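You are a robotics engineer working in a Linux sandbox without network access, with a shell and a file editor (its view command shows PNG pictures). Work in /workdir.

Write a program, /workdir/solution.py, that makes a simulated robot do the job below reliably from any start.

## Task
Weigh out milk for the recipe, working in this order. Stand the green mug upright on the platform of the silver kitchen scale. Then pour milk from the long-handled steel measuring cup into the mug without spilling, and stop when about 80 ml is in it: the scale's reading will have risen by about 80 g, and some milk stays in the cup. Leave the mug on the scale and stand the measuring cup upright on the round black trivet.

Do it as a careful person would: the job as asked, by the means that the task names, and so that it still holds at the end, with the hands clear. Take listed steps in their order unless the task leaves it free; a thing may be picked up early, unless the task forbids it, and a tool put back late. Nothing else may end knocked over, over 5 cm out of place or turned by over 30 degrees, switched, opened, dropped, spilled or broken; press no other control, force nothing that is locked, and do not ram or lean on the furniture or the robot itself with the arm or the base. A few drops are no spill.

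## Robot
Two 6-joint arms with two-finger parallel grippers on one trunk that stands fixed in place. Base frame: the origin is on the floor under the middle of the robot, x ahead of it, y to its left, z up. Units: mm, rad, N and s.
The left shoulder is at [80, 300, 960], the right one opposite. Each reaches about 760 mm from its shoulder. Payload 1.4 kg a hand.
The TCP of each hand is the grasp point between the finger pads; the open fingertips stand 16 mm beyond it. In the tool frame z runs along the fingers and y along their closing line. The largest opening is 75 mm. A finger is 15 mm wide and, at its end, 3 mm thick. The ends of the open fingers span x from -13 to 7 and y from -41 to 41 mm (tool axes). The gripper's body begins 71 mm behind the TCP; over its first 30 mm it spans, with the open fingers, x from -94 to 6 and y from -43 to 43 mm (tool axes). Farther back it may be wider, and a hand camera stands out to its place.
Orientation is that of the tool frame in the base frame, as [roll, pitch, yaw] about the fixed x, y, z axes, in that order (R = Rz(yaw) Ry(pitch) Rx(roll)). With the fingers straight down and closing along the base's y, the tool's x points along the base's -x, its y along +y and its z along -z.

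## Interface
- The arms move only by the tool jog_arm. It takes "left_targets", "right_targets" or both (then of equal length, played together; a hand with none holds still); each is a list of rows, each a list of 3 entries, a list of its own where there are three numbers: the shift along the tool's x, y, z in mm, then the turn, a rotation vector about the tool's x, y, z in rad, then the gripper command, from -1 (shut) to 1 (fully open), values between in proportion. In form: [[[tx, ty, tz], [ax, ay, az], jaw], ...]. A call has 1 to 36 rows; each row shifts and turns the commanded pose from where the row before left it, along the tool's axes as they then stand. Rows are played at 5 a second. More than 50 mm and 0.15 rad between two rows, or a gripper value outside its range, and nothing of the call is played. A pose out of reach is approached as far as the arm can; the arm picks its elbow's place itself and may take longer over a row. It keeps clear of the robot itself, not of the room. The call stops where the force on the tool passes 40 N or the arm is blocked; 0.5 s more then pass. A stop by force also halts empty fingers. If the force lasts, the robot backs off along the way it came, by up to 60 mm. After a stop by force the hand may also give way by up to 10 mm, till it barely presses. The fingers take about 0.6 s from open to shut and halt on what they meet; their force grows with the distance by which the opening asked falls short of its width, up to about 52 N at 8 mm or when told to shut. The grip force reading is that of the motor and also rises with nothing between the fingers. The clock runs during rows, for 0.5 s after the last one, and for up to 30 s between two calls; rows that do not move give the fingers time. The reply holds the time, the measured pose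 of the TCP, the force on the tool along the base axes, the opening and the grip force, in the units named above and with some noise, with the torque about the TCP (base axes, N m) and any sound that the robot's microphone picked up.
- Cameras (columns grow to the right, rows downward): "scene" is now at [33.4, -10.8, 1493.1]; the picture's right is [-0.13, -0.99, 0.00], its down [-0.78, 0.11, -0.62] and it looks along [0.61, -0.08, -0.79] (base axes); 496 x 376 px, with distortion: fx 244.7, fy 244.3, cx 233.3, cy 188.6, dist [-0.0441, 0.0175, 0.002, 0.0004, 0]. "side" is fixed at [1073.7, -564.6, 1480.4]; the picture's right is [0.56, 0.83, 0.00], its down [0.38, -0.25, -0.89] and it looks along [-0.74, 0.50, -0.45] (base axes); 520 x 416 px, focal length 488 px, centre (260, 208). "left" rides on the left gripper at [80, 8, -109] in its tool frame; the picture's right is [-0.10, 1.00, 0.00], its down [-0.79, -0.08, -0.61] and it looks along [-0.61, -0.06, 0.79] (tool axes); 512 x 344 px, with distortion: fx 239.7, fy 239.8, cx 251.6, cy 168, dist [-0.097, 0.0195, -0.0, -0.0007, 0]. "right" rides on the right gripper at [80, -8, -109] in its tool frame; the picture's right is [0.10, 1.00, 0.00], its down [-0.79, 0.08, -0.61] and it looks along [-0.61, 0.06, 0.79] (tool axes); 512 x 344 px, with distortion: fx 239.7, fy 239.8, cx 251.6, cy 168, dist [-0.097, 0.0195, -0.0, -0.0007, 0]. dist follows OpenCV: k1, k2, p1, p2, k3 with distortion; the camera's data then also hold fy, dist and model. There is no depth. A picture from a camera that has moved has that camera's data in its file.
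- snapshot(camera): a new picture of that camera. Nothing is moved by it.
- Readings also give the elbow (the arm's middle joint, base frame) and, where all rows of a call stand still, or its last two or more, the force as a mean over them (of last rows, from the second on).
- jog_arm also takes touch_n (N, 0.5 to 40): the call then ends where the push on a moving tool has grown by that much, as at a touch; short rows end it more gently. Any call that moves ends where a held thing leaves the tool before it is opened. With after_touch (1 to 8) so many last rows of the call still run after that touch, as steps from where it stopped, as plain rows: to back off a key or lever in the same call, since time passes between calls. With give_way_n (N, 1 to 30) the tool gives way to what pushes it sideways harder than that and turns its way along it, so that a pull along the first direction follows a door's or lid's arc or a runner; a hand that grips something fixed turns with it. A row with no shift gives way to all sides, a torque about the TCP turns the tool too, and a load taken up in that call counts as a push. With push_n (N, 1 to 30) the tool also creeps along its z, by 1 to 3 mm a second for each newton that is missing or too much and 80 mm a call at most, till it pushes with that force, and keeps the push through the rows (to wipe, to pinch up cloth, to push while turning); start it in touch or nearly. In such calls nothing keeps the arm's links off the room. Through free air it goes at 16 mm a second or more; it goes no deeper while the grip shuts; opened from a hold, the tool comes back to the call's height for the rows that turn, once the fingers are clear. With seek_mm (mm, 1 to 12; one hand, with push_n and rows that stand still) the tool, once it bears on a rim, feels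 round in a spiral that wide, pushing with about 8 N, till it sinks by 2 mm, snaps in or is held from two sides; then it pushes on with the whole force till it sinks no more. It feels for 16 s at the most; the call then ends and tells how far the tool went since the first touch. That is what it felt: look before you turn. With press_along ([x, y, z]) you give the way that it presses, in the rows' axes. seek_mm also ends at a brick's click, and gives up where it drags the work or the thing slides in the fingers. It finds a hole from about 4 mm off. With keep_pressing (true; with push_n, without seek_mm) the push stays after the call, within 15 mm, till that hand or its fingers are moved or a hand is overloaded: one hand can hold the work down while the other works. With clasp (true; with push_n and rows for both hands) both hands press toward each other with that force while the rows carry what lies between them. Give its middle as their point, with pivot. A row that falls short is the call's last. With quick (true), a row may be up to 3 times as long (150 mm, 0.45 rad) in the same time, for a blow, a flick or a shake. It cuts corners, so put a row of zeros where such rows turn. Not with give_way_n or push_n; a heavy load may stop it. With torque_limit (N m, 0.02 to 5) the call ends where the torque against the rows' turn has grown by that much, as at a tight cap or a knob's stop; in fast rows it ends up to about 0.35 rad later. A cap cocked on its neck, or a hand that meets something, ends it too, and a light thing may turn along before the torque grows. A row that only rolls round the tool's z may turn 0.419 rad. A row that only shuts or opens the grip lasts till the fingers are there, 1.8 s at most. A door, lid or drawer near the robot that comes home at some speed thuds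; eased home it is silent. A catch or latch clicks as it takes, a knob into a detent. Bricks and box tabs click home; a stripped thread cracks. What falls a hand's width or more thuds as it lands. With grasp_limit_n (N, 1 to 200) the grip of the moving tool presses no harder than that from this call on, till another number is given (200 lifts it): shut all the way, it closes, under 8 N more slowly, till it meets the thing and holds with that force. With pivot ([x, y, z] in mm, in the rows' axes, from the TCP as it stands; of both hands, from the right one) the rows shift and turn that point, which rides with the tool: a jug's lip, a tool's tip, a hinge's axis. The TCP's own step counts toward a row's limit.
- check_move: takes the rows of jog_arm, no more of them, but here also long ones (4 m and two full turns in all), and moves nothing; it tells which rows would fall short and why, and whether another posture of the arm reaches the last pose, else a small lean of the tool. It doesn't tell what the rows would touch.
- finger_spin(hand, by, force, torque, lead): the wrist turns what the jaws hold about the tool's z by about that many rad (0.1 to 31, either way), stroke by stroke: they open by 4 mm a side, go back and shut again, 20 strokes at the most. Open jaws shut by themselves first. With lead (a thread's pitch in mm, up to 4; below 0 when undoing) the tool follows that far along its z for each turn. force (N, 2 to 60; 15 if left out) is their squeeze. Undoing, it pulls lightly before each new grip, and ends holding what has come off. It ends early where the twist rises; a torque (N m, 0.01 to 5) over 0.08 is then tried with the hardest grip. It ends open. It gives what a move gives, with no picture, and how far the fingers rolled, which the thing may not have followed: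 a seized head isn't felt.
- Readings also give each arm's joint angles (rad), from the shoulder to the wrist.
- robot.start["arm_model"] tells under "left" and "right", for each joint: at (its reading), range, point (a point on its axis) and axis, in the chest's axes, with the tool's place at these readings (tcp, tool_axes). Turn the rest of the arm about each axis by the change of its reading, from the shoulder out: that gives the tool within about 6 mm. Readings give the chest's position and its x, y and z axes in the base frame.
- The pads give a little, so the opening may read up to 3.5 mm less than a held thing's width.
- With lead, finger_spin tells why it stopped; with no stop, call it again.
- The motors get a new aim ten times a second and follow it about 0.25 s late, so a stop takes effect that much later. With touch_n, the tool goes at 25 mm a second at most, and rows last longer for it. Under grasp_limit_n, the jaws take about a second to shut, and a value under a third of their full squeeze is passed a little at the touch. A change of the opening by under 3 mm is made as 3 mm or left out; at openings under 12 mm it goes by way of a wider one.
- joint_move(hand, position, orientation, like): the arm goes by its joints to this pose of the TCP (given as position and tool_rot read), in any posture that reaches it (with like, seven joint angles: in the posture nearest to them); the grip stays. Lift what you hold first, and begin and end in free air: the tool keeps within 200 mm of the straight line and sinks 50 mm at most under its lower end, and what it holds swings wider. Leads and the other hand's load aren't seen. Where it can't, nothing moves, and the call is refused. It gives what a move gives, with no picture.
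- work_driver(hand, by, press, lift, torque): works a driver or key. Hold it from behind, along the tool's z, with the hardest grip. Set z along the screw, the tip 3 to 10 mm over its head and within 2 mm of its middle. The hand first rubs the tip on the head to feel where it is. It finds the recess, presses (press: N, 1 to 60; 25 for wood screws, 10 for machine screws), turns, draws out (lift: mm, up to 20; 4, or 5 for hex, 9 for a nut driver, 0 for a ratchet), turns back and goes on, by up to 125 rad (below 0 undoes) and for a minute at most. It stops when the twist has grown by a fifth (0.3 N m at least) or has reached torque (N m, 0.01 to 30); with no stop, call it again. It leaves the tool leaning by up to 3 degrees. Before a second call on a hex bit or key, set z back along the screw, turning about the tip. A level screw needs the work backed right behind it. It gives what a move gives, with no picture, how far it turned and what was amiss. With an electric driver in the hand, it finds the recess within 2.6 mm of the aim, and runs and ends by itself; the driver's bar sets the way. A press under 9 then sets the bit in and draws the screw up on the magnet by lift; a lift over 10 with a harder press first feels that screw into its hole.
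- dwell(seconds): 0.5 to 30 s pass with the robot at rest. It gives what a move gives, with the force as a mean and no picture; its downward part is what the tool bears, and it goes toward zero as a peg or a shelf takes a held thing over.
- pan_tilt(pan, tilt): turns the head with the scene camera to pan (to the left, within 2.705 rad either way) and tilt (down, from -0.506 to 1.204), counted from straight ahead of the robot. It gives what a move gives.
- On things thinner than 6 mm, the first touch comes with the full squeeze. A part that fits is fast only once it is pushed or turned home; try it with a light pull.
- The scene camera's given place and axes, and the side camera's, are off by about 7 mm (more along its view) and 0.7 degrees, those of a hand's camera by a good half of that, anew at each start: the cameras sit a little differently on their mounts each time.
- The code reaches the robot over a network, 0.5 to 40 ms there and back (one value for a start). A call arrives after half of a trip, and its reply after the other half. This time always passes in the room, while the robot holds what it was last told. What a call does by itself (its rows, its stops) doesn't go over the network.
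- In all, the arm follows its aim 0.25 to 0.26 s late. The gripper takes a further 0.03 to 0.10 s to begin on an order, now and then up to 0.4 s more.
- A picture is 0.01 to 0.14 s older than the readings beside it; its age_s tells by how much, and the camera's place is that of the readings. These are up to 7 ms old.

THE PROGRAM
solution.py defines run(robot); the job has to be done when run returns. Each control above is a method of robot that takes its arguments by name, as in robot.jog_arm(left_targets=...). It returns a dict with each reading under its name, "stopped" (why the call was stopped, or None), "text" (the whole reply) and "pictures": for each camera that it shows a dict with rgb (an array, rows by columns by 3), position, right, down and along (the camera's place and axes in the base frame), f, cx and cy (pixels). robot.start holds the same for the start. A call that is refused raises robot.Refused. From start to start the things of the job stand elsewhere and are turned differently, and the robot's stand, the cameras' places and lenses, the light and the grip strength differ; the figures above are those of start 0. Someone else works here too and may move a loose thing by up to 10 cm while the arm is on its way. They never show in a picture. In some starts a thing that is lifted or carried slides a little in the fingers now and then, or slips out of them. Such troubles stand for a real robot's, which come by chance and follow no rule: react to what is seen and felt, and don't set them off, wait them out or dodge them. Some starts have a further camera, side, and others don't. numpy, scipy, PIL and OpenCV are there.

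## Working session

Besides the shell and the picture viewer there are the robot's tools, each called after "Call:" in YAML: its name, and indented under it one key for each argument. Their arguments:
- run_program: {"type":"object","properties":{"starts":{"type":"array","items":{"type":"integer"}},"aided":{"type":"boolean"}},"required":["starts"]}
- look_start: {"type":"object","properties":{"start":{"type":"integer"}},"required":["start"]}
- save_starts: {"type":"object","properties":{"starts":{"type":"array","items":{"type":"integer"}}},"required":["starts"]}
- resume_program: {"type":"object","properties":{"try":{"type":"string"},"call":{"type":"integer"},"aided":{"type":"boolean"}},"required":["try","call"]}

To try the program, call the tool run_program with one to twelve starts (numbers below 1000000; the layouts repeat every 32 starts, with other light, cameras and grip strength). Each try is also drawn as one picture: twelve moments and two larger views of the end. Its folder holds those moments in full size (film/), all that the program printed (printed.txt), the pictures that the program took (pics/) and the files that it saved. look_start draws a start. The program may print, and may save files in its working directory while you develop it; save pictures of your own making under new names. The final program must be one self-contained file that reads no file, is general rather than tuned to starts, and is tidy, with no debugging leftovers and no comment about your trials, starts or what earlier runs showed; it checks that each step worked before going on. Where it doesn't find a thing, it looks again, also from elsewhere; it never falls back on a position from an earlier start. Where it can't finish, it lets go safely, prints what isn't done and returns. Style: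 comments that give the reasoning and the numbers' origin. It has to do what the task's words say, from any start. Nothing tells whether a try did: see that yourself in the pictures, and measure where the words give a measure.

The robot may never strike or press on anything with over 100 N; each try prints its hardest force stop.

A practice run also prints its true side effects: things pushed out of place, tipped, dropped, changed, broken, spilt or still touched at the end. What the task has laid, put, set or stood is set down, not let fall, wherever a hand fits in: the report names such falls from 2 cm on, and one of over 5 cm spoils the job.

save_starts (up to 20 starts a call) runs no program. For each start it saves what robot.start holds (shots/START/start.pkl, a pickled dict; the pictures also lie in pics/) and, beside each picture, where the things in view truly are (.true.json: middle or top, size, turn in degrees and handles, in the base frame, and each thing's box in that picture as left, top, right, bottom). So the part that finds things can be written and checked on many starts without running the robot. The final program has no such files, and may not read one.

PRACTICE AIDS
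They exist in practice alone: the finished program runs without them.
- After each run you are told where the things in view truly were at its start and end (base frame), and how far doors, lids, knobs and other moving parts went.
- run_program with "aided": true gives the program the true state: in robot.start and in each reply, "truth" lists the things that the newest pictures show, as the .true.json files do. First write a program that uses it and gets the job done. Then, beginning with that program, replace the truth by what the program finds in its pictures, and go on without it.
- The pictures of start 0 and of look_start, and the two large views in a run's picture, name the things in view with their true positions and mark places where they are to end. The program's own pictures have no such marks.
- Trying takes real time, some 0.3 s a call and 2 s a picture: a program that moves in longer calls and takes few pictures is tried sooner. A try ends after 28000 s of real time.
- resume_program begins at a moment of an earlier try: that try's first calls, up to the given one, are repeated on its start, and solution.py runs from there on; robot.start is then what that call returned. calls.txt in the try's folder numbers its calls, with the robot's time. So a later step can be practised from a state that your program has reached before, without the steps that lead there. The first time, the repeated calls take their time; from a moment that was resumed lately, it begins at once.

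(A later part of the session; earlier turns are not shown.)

View /workdir/dev/a.png

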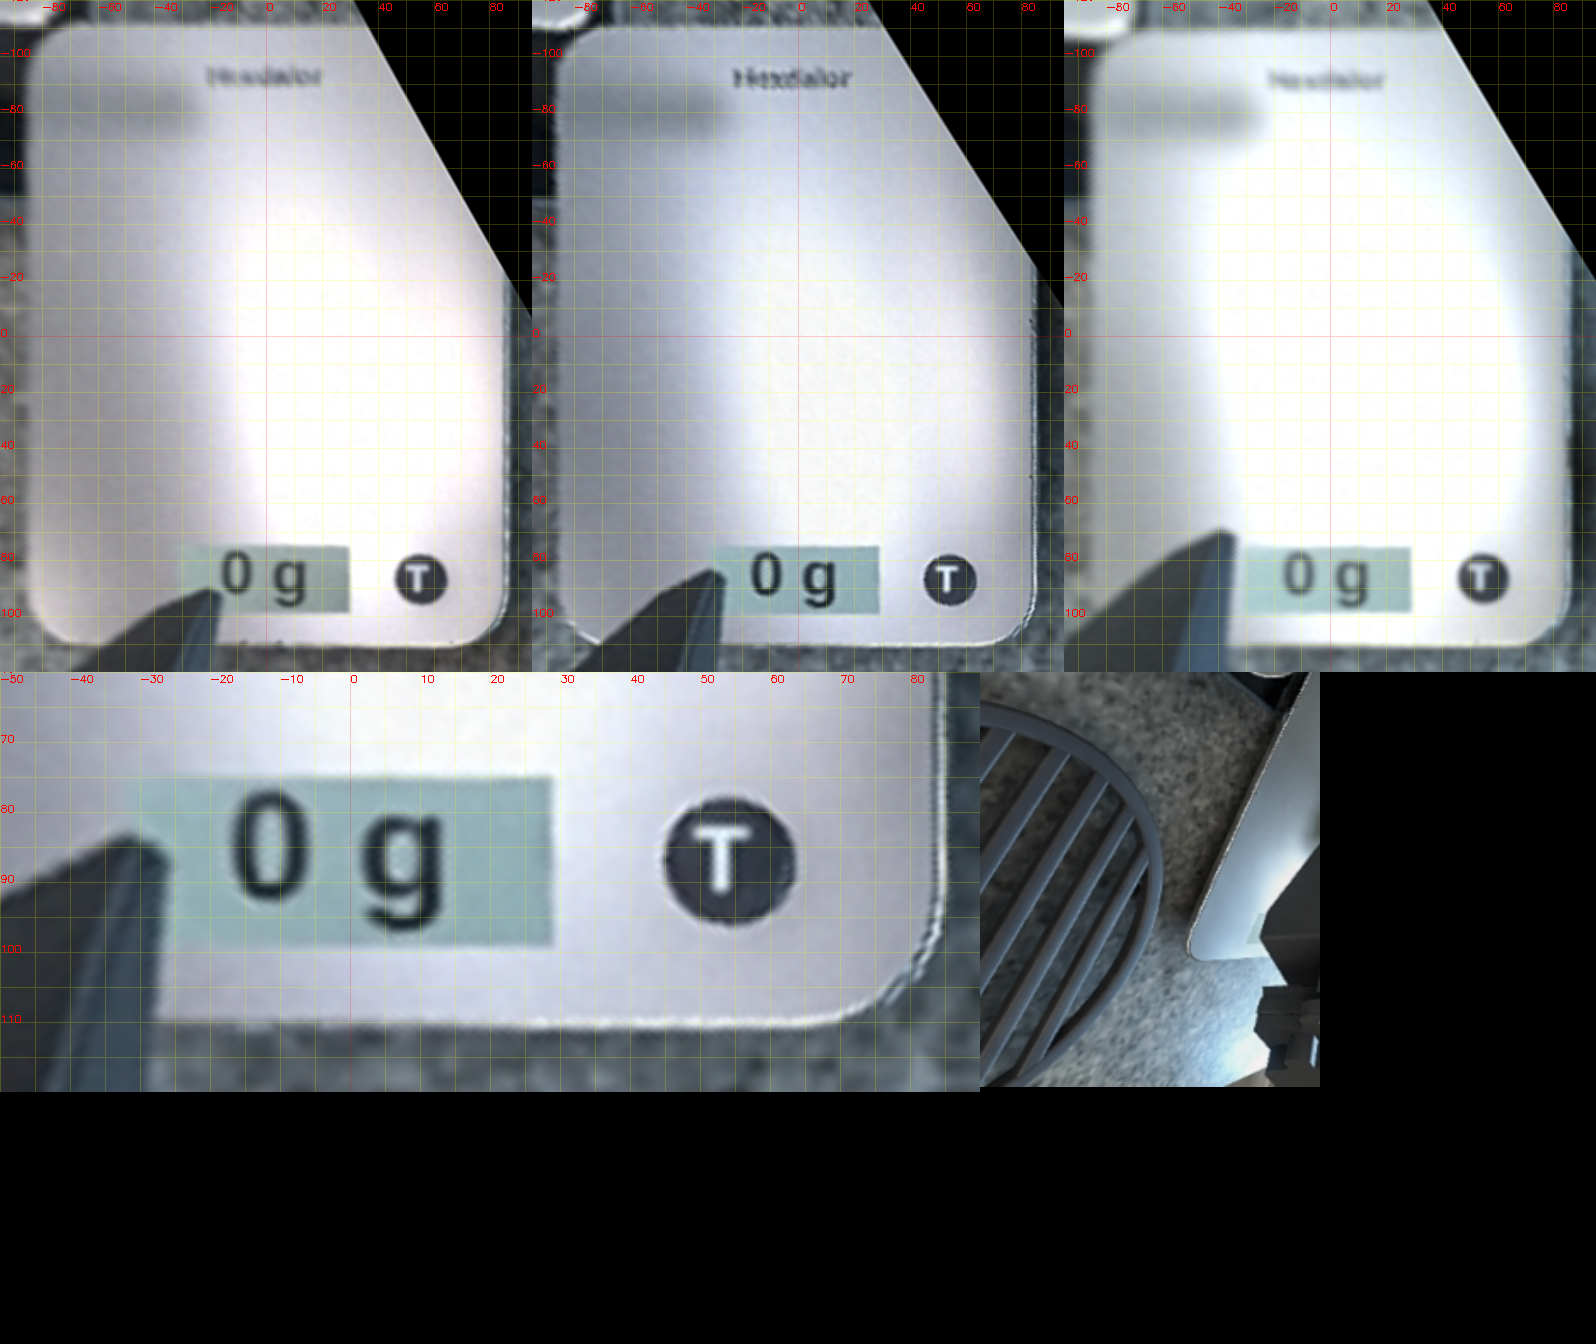

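```bash
cd /workdir && ls -la . dev src runs | head -100 && cat dev/base2.py
```

```text
.:
total 40
drwxr-xr-x  8 agent agent 4096 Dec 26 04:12 .
drwxr-xr-x 22 root  root  4096 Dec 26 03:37 ..
drwxr-xr-x  2 agent agent 4096 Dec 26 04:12 dev
drwxr-xr-x  2 agent agent 4096 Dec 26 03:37 pics
drwxr-xr-x 13 agent agent 4096 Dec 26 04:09 runs
drwxr-xr-x 34 agent agent 4096 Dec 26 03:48 shots
-rw-r--r--  1 agent agent 4716 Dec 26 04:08 solution.py
drwxr-xr-x  2 agent agent 4096 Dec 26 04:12 src
drwxr-xr-x  3 agent agent 4096 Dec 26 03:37 start0

dev:
total 12240
drwxr-xr-x 2 agent agent    4096 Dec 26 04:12 .
drwxr-xr-x 8 agent agent    4096 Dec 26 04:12 ..
-rw-r--r-- 1 agent agent 1734665 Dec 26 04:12 a.png
-rw-r--r-- 1 agent agent    3496 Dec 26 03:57 base.py
-rw-r--r-- 1 agent agent    4206 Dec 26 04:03 base2.py
-rw-r--r-- 1 agent agent    2268 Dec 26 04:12 dbg.py
-rw-r--r-- 1 agent agent    2365 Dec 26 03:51 kin.py
-rw-r--r-- 1 agent agent 2982688 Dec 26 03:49 m0.png
-rw-r--r-- 1 agent agent 3325340 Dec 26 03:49 m1.png
-rw-r--r-- 1 agent agent 2857635 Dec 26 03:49 m2.png
-rw-r--r-- 1 agent agent 1554005 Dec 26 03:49 m3.png
-rw-r--r-- 1 agent agent     600 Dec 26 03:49 mont.py
-rw-r--r-- 1 agent agent     716 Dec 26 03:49 summ.py
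-rw-r--r-- 1 agent agent     598 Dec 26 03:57 t1.py
-rw-r--r-- 1 agent agent     985 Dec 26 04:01 t2.py
-rw-r--r-- 1 agent agent     339 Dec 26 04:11 t3.py
-rw-r--r-- 1 agent agent    1063 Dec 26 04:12 t4.py
-rw-r--r-- 1 agent agent    1805 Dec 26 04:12 t5.py
-rw-r--r-- 1 agent agent     594 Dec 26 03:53 tile.py
-rw-r--r-- 1 agent agent    4378 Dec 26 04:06 vis0.py

runs:
total 52
drwxr-xr-x 13 agent agent 4096 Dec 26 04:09 .
drwxr-xr-x  8 agent agent 4096 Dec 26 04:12 ..
drwxr-xr-x  4 agent agent 4096 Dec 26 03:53 003_start7
drwxr-xr-x  4 agent agent 4096 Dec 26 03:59 004_start0
drwxr-xr-x  4 agent agent 4096 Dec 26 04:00 004_start3
drwxr-xr-x  4 agent agent 4096 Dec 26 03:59 004_start5
drwxr-xr-x  4 agent agent 4096 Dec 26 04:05 005_start7
drwxr-xr-x  4 agent agent 4096 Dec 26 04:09 006_start0
drwxr-xr-x  4 agent agent 4096 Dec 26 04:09 006_start12
drwxr-xr-x  4 agent agent 4096 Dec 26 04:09 006_start20
drwxr-xr-x  4 agent agent 4096 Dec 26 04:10 006_start3
drwxr-xr-x  4 agent agent 4096 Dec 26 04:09 006_start30
drwxr-xr-x  4 agent agent 4096 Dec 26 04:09 006_start5

src:
total 16
drwxr-xr-x 2 agent agent 4096 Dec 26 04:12 .
drwxr-xr-x 8 agent agent 4096 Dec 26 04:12 ..
-rw-r--r-- 1 agent agent 8090 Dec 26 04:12 p1_geom.py
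import numpy as np, pickle, cv2
from scipy.spatial.transform import Rotation as Rot
np.set_printoptions(precision=2,suppress=True,linewidth=200)
def rotv(v): return Rot.from_rotvec(v).as_matrix()
def logr(R): return Rot.from_matrix(R).as_rotvec()
def tool(yaw,tilt,roll):
    return rotv([0,0,np.radians(yaw)])@rotv([0,-np.radians(tilt),0])@np.diag([-1.,1,-1])@rotv([0,0,np.radians(roll)])
LOG=[]
def dump(): pickle.dump(LOG,open('log.pkl','wb'))
IDX=[0,1,3,4,5,6]
class Hand:
    def __init__(s,robot,start,name):
        s.robot=robot; s.name=name
        m=start['arm_model'][name]; chest=np.array(start['chest position'])
        s.at=np.array(m['at'])[IDX]; s.axis=np.array(m['axis'])[IDX]; s.axis/=np.linalg.norm(s.axis,axis=1)[:,None]
        s.point=np.array(m['point'])[IDX]+chest; s.range=np.array(m['range'])[IDX]
        s.tcp=np.array(m['tcp'])+chest; s.R0=Rot.from_matrix(np.array(m['tool_axes']).T).as_matrix()
        s.read(start); s.cp,s.cR=s.p,s.R; s.jaw=1.
    def read(s,r):
        n=s.name; s.r=r
        s.p=np.array(r[n+'_position']); s.R=Rot.from_euler('xyz',r[n+'_tool_rot']).as_matrix(); s.q=np.array(r[n+'_joint angles'])[IDX]
        s.gap=r[n+'_finger_gap']; s.F=np.array(r[n+'_ft_force'])
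    def fk(s,q,full=False):
        R=np.eye(3); t=np.zeros(3); ax=[];pt=[]
        for i in range(6):
            ax.append(R@s.axis[i]); pt.append(R@s.point[i]+t)
            Ri=rotv(s.axis[i]*(q[i]-s.at[i]))
            t=t+R@(s.point[i]-Ri@s.point[i]); R=R@Ri
        p=R@s.tcp+t; Rt=R@s.R0
        if full: return p,Rt,np.array(ax),np.array(pt)
        return p,Rt
    def ik1(s,p,R,q,it=60):
        q=np.array(q,float)
        for _ in range(it):
            pp,RR,ax,pt=s.fk(q,True)
            e=np.r_[p-pp,200*logr(R@RR.T)]
            if np.linalg.norm(e)<0.05: break
            J=np.vstack([np.cross(ax,pp-pt).T,200*ax.T])
            dq=np.linalg.solve(J.T@J+25*np.eye(6),J.T@e)
            dq*=min(1,0.3/np.abs(dq).max())
            q=np.clip(q+dq,s.range[:,0],s.range[:,1])
        return q,np.linalg.norm(e)
    def ik(s,p,R):
        a=s.ik1(p,R,s.q)
        if a[1]<1: return a
        return s.ik1(p,R,[0,0.4,1.5,0.5,1.57,0])
    def play(s,poses,**kw):
        for k in range(0,len(poses),36):
            rows=[]
            for p,R in poses[k:k+36]:
                rows.append([(s.cR.T@(p-s.cp)).tolist(),logr(s.cR.T@R).tolist(),s.jaw]); s.cp,s.cR=p,R
            qa=s.q; r=s.robot.jog_arm(**{s.name+'_targets':rows},**kw); s.read(r)
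            LOG.append(('move',s.name,s.ik1(s.cp,s.cR,s.q)[0],s.q,qa,r))
            if r['stopped'] or 'out of reach' in r['text']:
                print('STOP',s.name,r['stopped'],[l for l in r['text'].split('\n') if 'reach' in l],s.p-s.cp,s.F); s.cp,s.cR=s.p,s.R; return False
        return True
    def grip(s,gap,**kw):
        s.jaw=float(np.clip(gap/37.5-1,-1,1)); return s.play([(s.cp,s.cR)],**kw)
    def line(s,p,R=None,mm=20,rad=0.07,**kw):
        p=np.array(p,float); R=s.cR if R is None else R
        w=logr(R@s.cR.T); n=int(np.ceil(1.57*max(np.linalg.norm(p-s.cp)/mm,np.linalg.norm(w)/rad,0.1)))
        u=(1-np.cos(np.pi*np.arange(1,n+1)/n))/2
        return s.play([(s.cp+(p-s.cp)*a,rotv(w*a)@s.cR) for a in u],**kw)
    def swing(s,p,R):
        p=np.array(p,float); q1,e=s.ik(p,R)
        if e>1: print('IK FAIL',s.name,p,e,q1); return False
        q0=s.ik1(s.cp,s.cR,s.q)[0]
        P=[s.fk(q0+(q1-q0)*a) for a in np.linspace(0,1,21)]
        n=int(np.ceil(20*max(max(np.linalg.norm(a[0]-b[0])/35,np.linalg.norm(logr(a[1].T@b[1]))/0.11) for a,b in zip(P,P[1:]))))+1
        return s.play([s.fk(q0+(q1-q0)*i/n) for i in range(1,n+1)])
    def trim(s,p,R,n=4,tol=1.5):
        for i in range(n+1):
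            e=np.array(p)-s.p; w=logr(R@s.R.T)
            print('   trim',e,np.degrees(w))
            if i==n or (np.linalg.norm(e)<tol and np.linalg.norm(w)<0.01): break
            s.line(s.cp+e,rotv(w)@s.cR,mm=6)
    def look(s,tag,cam=None):
        r=s.robot.snapshot(camera=cam or s.name); LOG.append(('pic',tag,r,{h.name:h.r for h in HANDS})); return r
HANDS=[]
def setup(robot):
    r=robot.start; LOG.append(('start',r))
    HANDS[:]=[Hand(robot,r,'left'),Hand(robot,r,'right')]
    return HANDS
```

```bash
cd /workdir && cat src/p1_geom.py && cat dev/dbg.py && cat dev/t5.py && cat solution.py | tail -60
```

```text
import itertools

import cv2
import numpy as np
from scipy.optimize import least_squares, minimize
from scipy.spatial.transform import Rotation

UP = np.array([0.0, 0.0, 1.0])


def turn(vector):
    return Rotation.from_rotvec(vector).as_matrix()


def turn_of(matrix):
    return Rotation.from_matrix(matrix).as_rotvec()


def heading(degrees):
    a = np.radians(degrees)
    return np.stack([np.cos(a), np.sin(a), np.zeros_like(a)], -1)


def bearing(vector):
    return float(np.degrees(np.arctan2(vector[1], vector[0])))


def wrap(degrees):
    return (degrees + 180.0) % 360.0 - 180.0


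def at_height(point, z):
    return np.array([point[0], point[1], z], float)


def apart(a, b):
    return float(np.hypot(a[0] - b[0], a[1] - b[1]))


def tool(yaw, tilt, roll):
    """Tool axes: the fingers lean by `tilt` from straight down toward the bearing `yaw`, then roll."""
    yaw, tilt, roll = np.radians([yaw, tilt, roll])
    return turn(UP * yaw) @ turn([0, -tilt, 0]) @ np.diag([-1.0, 1.0, -1.0]) @ turn(UP * roll)


def grid(*axes):
    return np.stack(np.meshgrid(*axes, indexing="ij"), -1).reshape(-1, len(axes))


def span(half, step):
    n = int(round(half / step))
    return np.arange(-n, n + 1) * float(step)


class View:
    """One picture with its camera."""

    def __init__(self, picture):
        self.rgb = np.asarray(picture["rgb"])
        self.grey = cv2.cvtColor(self.rgb, cv2.COLOR_RGB2GRAY).astype(np.float32)
        self.free = np.ones(self.grey.shape, np.float32)
        self.place = np.array(picture["position"], float)
        axes = np.array([picture["right"], picture["down"], picture["along"]], float).T
        self.axes = Rotation.from_matrix(axes).as_matrix()
        self.focal = np.array([picture["f"], picture.get("fy", picture["f"])], float)
        self.middle = np.array([picture["cx"], picture["cy"]], float)
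        self.dist = np.array(picture.get("dist", np.zeros(5)), float)

    def project(self, points):
        local = (points - self.place) @ self.axes
        depth = np.maximum(local[..., 2], 1e-3)
        x, y = local[..., 0] / depth, local[..., 1] / depth
        k1, k2, p1, p2, k3 = self.dist
        r2 = np.minimum(x * x + y * y, 3.0)
        gain = 1 + r2 * (k1 + r2 * (k2 + r2 * k3))
        x, y = np.clip(x, -9, 9), np.clip(y, -9, 9)
        u = x * gain + 2 * p1 * x * y + p2 * (r2 + 2 * x * x)
        v = y * gain + 2 * p2 * x * y + p1 * (r2 + 2 * y * y)
        return np.stack([u, v], -1) * self.focal + self.middle

    def rays(self, pixels):
        (fx, fy), (cx, cy) = self.focal, self.middle
        matrix = np.array([[fx, 0, cx], [0, fy, cy], [0, 0, 1]])
        flat = cv2.undistortPoints(np.array(pixels, float).reshape(-1, 1, 2), matrix, self.dist)[:, 0]
        rays = np.c_[flat, np.ones(len(flat))] @ self.axes.T
        return rays / np.linalg.norm(rays, axis=1, keepdims=True)

    def on_level(self, pixels, z):
        rays = self.rays(pixels)
        return self.place + rays * ((z - self.place[2]) / rays[:, 2:])

    def swing(self, rotation, about):
        self.place = about + rotation @ (self.place - about)
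        self.axes = rotation @ self.axes

    def hide(self, points, margin):
        hull = cv2.convexHull(np.int32(self.project(points)))
        cv2.fillConvexPoly(self.free, hull, 0.0)
        cv2.polylines(self.free, [hull], True, 0.0, 2 * margin)


def sample(image, pixels):
    """The image's values at these pixels, of any array shape; zero outside it."""
    flat = np.float32(pixels).reshape(-1, 2)
    count = len(flat)
    flat = np.pad(flat, ((0, -count % 1024), (0, 0))).reshape(-1, 1024, 2)
    values = cv2.remap(image, flat, None, cv2.INTER_LINEAR)
    return values.reshape(-1, *image.shape[2:])[:count].reshape(pixels.shape[:-1] + image.shape[2:])


FIN = np.array([[5, 16, 3], [-7, 16, 3], [-23, -9, 8], [-43, -28, 15], [-94, -47, 23], [-94, -62, 23],
                [10, -62, 23], [10, -47, 23]], float)
RAIL = grid([-94.0, 6.0], [-44.0, 44.0], [-83.0, -62.0])


def gripper_parts(gap):
    parts = [RAIL]
    for side in (-1, 1):
        inner = np.c_[FIN[:, 0], np.full(len(FIN), side * gap / 2), FIN[:, 1]]
        parts.append(np.vstack([inner, inner + np.outer(FIN[:, 2], [0, side, 0])]))
    return parts


def line_segments(view):
    """Straight edges in the picture: the normal of each one's plane of sight, its middle ray and its length."""
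    big = cv2.resize(np.uint8(view.grey), None, fx=2, fy=2, interpolation=cv2.INTER_CUBIC)
    found = cv2.createLineSegmentDetector(cv2.LSD_REFINE_STD, 0.6).detect(big)[0]
    ends = np.zeros((0, 2, 2)) if found is None else found.reshape(-1, 2, 2) / 2 - 0.25
    length = np.linalg.norm(ends[:, 0] - ends[:, 1], axis=1)
    keep = length > 9
    if keep.sum() < 20:
        return None
    ends, length = ends[keep], length[keep]
    keep = sample(view.free, ends.mean(1)) > 0.5
    a, b = view.rays(ends[keep, 0]), view.rays(ends[keep, 1])
    normal, middle = np.cross(a, b), a + b
    return (normal / np.linalg.norm(normal, axis=1, keepdims=True),
            middle / np.linalg.norm(middle, axis=1, keepdims=True), length[keep])


def square_up(view, room, guess):
    """The small turn of the camera that makes the room's edges run along its three axes."""
    segments = line_segments(view)
    if segments is None:
        return None
    normal, middle, length = segments

    def skew(turns):
        axes = np.swapaxes(turn(turns), -1, -2) @ room
        return (normal @ axes) / np.sqrt(np.maximum(1 - (middle @ axes) ** 2, 0.02))

    turns = guess + np.radians(grid(*[span(8, 1)] * 3))
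    votes = np.exp(-0.5 * (np.abs(skew(turns)).min(-1) / 0.02) ** 2) @ np.minimum(length, 40)
    best = turns[votes.argmax()]
    sigma = np.hypot(0.25 / length, 0.002)
    rows = np.arange(len(length))
    for gate in (6, 4, 3):
        error = np.abs(skew(best))
        axis = error.argmin(1)
        used = (error[rows, axis] < gate * sigma + 0.005) & (np.sort(error, 1)[:, 1] > 0.05)
        fit = least_squares(lambda w: np.r_[(skew(w)[rows, axis] / sigma)[used], (w - guess) / 0.05], best,
                            loss="cauchy")
        best = fit.x
    spread = np.sqrt(np.linalg.eigvalsh(np.linalg.inv(fit.jac.T @ fit.jac)).max())
    return best, spread, int(used.sum())


def ring(radius, count=72):
    return radius * heading(np.arange(count) * 360.0 / count)


def slopes(image, blur):
    smooth = cv2.GaussianBlur(image, (0, 0), blur)
    return np.dstack([cv2.Sobel(smooth, cv2.CV_32F, 1, 0), cv2.Sobel(smooth, cv2.CV_32F, 0, 1)]) / 8


def step_across(view, gradient, outline, outward):
    """How steeply the image falls from inside to outside at each point of a 3-D outline."""
    pixels = view.project(outline)
    along = view.project(outline + np.cross(UP, outward) * 0.02) - pixels
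    normal = along[..., ::-1] * [1, -1]
    normal *= np.sign(np.sum(normal * (view.project(outline + outward * 0.02) - pixels), -1, keepdims=True))
    normal /= np.linalg.norm(normal, axis=-1, keepdims=True) + 1e-9
    return -np.sum(sample(gradient, pixels) * normal, -1), sample(view.free, pixels)


def climb(score, start, step):
    start = np.array(start, float)
    simplex = np.vstack([start, start + np.diag(np.broadcast_to(step, start.shape))])
    best = minimize(lambda x: -score(x), start, method="Nelder-Mead",
                    options=dict(initial_simplex=simplex, xatol=0.05, fatol=1e-4))
    return best.x, -best.fun


def fit_mouth(view, guess, reach, radius=38.5):
    circle = ring(radius)
    shade = np.sqrt(view.grey)

    def scorer(blur):
        gradient = slopes(shade, blur) * blur

        def score(centres):
            fall, seen = step_across(view, gradient, centres[..., None, :] + circle, circle)
            return np.sum(np.tanh(fall / 0.6) * seen, -1) / np.maximum(seen.sum(-1), 0.7 * len(circle))
        return score

    centres = guess + grid(span(reach, 3), span(reach, 3), span(15, 3))
    best = centres[scorer(3.0)(centres).argmax()]
    for blur in (2.0, 1.0):
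        best, quality = climb(scorer(blur), best, 1.5)
    return best, quality
import pickle
np.set_printoptions(precision=2,suppress=True,linewidth=200)
def draw(im,cam,X,col,sc=1,closed=True):
    if closed: X=np.vstack([X,X[:1]])
    uv=cam.project(X); ok=((X-cam.place)@cam.axes[:,2]>10)&(np.abs(uv)<2000).all(1)
    for i in range(len(uv)-1):
        if ok[i] and ok[i+1]: cv2.line(im,tuple(np.int32(((uv[i]+.5)*sc-.5)*16)),tuple(np.int32(((uv[i+1]+.5)*sc-.5)*16)),col,1,cv2.LINE_AA,4)
def rect(c,a,b):
    P=np.array([[a,b,0],[-a,b,0],[-a,-b,0],[a,-b,0],[a,b,0]])
    return np.array(c)+np.vstack([np.linspace(P[i],P[i+1],20) for i in range(4)])
def tile(ims,nc):
    H=max(i.shape[0] for i in ims);W=max(i.shape[1] for i in ims)
    ims=[np.pad(i,((0,H-i.shape[0]),(0,W-i.shape[1]),(0,0))) for i in ims]
    while len(ims)%nc: ims.append(np.zeros_like(ims[0]))
    return np.vstack([np.hstack(ims[k:k+nc]) for k in range(0,len(ims),nc)])
def big(v,sc): return cv2.resize(v.rgb[:,:,::-1],None,fx=sc,fy=sc,interpolation=cv2.INTER_CUBIC)
def rectify(cam,o,ex,ey,xr,yr,ppm):
    xs=np.arange(xr[0],xr[1],1/ppm); ys=np.arange(yr[0],yr[1],1/ppm)
    X=np.array(o)+xs[None,:,None]*np.array(ex)+ys[:,None,None]*np.array(ey)
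    uv=cam.project(X).astype(np.float32)
    return cv2.remap(cam.rgb,uv[...,0],uv[...,1],cv2.INTER_CUBIC)
def gridim(im,xr,yr,ppm,step=10):
    im=im[:,:,::-1].copy(); ov=im.copy()
    for x in range(int(np.ceil(xr[0]/step))*step,int(xr[1]),step):
        u=int((x-xr[0])*ppm); cv2.line(ov,(u,0),(u,im.shape[0]),(0,0,255) if x==0 else (0,255,255),1)
    for y in range(int(np.ceil(yr[0]/step))*step,int(yr[1]),step):
        v=int((y-yr[0])*ppm); cv2.line(ov,(0,v),(im.shape[1],v),(0,0,255) if y==0 else (0,255,255),1)
    im=cv2.addWeighted(im,0.8,ov,0.2,0)
    for x in range(int(np.ceil(xr[0]/step/2))*step*2,int(xr[1]),step*2): cv2.putText(im,str(x),(int((x-xr[0])*ppm),10),0,0.35,(0,0,255))
    for y in range(int(np.ceil(yr[0]/step/2))*step*2,int(yr[1]),step*2): cv2.putText(im,str(y),(0,int((y-yr[0])*ppm)),0,0.35,(0,0,255))
    return im
def hand_view(entry,name):
    _,tag,r,H=entry; v=View(r['pictures'][name]); h=H[name]
    p=np.array(h[name+'_position']); R=Rotation.from_euler('xyz',h[name+'_tool_rot']).as_matrix()
    for part in gripper_parts(h[name+'_finger_gap']): v.hide(p+part@R.T,8)
    return v,p,R
exec(open('src/p1_geom.py').read()); exec(open('dev/dbg.py').read())
def rbox(a,b,r,step=6):
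    P=[];N=[]
    for k,(sx,sy) in enumerate(((1,1),(-1,1),(-1,-1),(1,-1))):
        c=np.array([sx*(a-r),sy*(b-r),0])
        if r>0:
          for t in np.linspace(0,90,5): n=heading(90.*k+t); P.append(c+r*n); N.append(n)
        n=heading(90.*k+90); d=heading(90.*k+180); ln=2*((a if k%2==0 else b)-r)
        for t in np.arange(step/2,ln,step): P.append(c+r*n+t*d); N.append(n)
    return np.array(P),np.array(N)
ims=[]
for st,k in ((0,2),(3,2),(5,2)):
    L=pickle.load(open(f'runs/004_start{st}/log.pkl','rb'))
    T={t['name']:t for t in L[0][1]['truth']}; S=np.array(T['kitchen scale pan']['top'])+[-18,0,0]
    v=View(L[k][1]['pictures']['right']); R=v.axes@np.linalg.inv(np.array([[.1,1,0],[-.79,.08,-.61],[-.61,.06,.79]]).T); p=v.place-R@[80,-8,-109]
    for part in gripper_parts(75): v.hide(p+part@R.T,6)
    w,sp,n=square_up(v,np.eye(3),np.zeros(3)); v.swing(turn(w),p)
    P,N=rbox(110,85,16)
    def scorer(blur):
        g=slopes(np.sqrt(v.grey),blur)*blur
        def sc(c):
            f,s=step_across(v,g,c[...,None,:]+P,N); return np.sum(np.tanh(np.abs(f)/.5)*s,-1)/len(P)
        return sc
    cs=S+grid(span(30,3),span(30,3),span(30,3)); b=cs[scorer(2.5)(cs).argmax()]
    b,q=climb(scorer(1.2),b,1.5); print(S-b,q)
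    ims.append(gridim(rectify(v,b,[0,-1,0],[-1,0,0],(-95,95),(-120,120),2.8),(-95,95),(-120,120),2.8))
    if st==3:
        im2=gridim(rectify(v,b,[0,-1,0],[-1,0,0],(-50,90),(60,120),7),(-50,90),(60,120),7,5)
L=pickle.load(open('runs/003_start7/log.pkl','rb'))
v=View(L[0][1]['pictures']['side']); 
im3=cv2.resize(cv2.imread('runs/006_start20/pics/007_left.png')[100:344,0:200],None,fx=1.7,fy=1.7)
cv2.imwrite('dev/a.png',tile([tile(ims,3),tile([im2,im3],2)[:,:1596]],1))
            e=np.r_[p-pp,200*logr(R@RR.T)]
            if np.linalg.norm(e)<0.05: break
            J=np.vstack([np.cross(ax,pp-pt).T,200*ax.T])
            dq=np.linalg.solve(J.T@J+25*np.eye(6),J.T@e)
            dq*=min(1,0.3/np.abs(dq).max())
            q=np.clip(q+dq,s.range[:,0],s.range[:,1])
        return q,np.linalg.norm(e)
    def ik(s,p,R):
        a=s.ik1(p,R,s.q)
        if a[1]<1: return a
        return s.ik1(p,R,[0,0.4,1.5,0.5,1.57,0])
    def play(s,poses,**kw):
        for k in range(0,len(poses),36):
            rows=[]
            for p,R in poses[k:k+36]:
                rows.append([(s.cR.T@(p-s.cp)).tolist(),logr(s.cR.T@R).tolist(),s.jaw]); s.cp,s.cR=p,R
            qa=s.q; r=s.robot.jog_arm(**{s.name+'_targets':rows},**kw); s.read(r)
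            LOG.append(('move',s.name,s.ik1(s.cp,s.cR,s.q)[0],s.q,qa,r))
            if r['stopped'] or 'out of reach' in r['text']:
                print('STOP',s.name,r['stopped'],[l for l in r['text'].split('\n') if 'reach' in l],s.p-s.cp,s.F); s.cp,s.cR=s.p,s.R; return False
        return True
    def grip(s,gap,**kw):
        s.jaw=float(np.clip(gap/37.5-1,-1,1)); return s.play([(s.cp,s.cR)],**kw)
    def line(s,p,R=None,mm=20,rad=0.07,**kw):
        p=np.array(p,float); R=s.cR if R is None else R
        w=logr(R@s.cR.T); n=int(np.ceil(1.57*max(np.linalg.norm(p-s.cp)/mm,np.linalg.norm(w)/rad,0.1)))
        u=(1-np.cos(np.pi*np.arange(1,n+1)/n))/2
        return s.play([(s.cp+(p-s.cp)*a,rotv(w*a)@s.cR) for a in u],**kw)
    def swing(s,p,R):
        p=np.array(p,float); q1,e=s.ik(p,R)
        if e>1: print('IK FAIL',s.name,p,e,q1); return False
        q0=s.ik1(s.cp,s.cR,s.q)[0]
        P=[s.fk(q0+(q1-q0)*a) for a in np.linspace(0,1,21)]
        n=int(np.ceil(20*max(max(np.linalg.norm(a[0]-b[0])/35,np.linalg.norm(logr(a[1].T@b[1]))/0.11) for a,b in zip(P,P[1:]))))+1
        return s.play([s.fk(q0+(q1-q0)*i/n) for i in range(1,n+1)])
    def trim(s,p,R,n=4,tol=1.5):
        for i in range(n+1):
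            e=np.array(p)-s.p; w=logr(R@s.R.T)
            print('   trim',e,np.degrees(w))
            if i==n or (np.linalg.norm(e)<tol and np.linalg.norm(w)<0.01): break
            s.line(s.cp+e,rotv(w)@s.cR,mm=6)
    def look(s,tag,cam=None):
        r=s.robot.snapshot(camera=cam or s.name); LOG.append(('pic',tag,r,{h.name:h.r for h in HANDS})); return r
HANDS=[]
def setup(robot):
    r=robot.start; LOG.append(('start',r))
    HANDS[:]=[Hand(robot,r,'left'),Hand(robot,r,'right')]
    return HANDS
def run(robot):
    L,R=setup(robot)
    T={t['name']:t for t in robot.start['truth']}
    S=np.array(T['kitchen scale pan']['top'])*[1,1,0]
    C=S+[71,166.5,950]
    L.line(L.p+[-30,0,0])
    L.line([L.p[0],L.p[1],1030])
    L.swing([350,250,1130],tool(-10,50,0)); L.grip(26)
    psi=-35; f=np.array([np.cos(np.radians(psi)),np.sin(np.radians(psi)),0]); G=C+[0,-64,0]
    for back,up,phi in ((70,90,30),(60,50,22),(45,28,18)):
        L.swing(G-back*f+[0,0,up],tool(psi,90-phi,90)); L.look('cup')
    dump()
```

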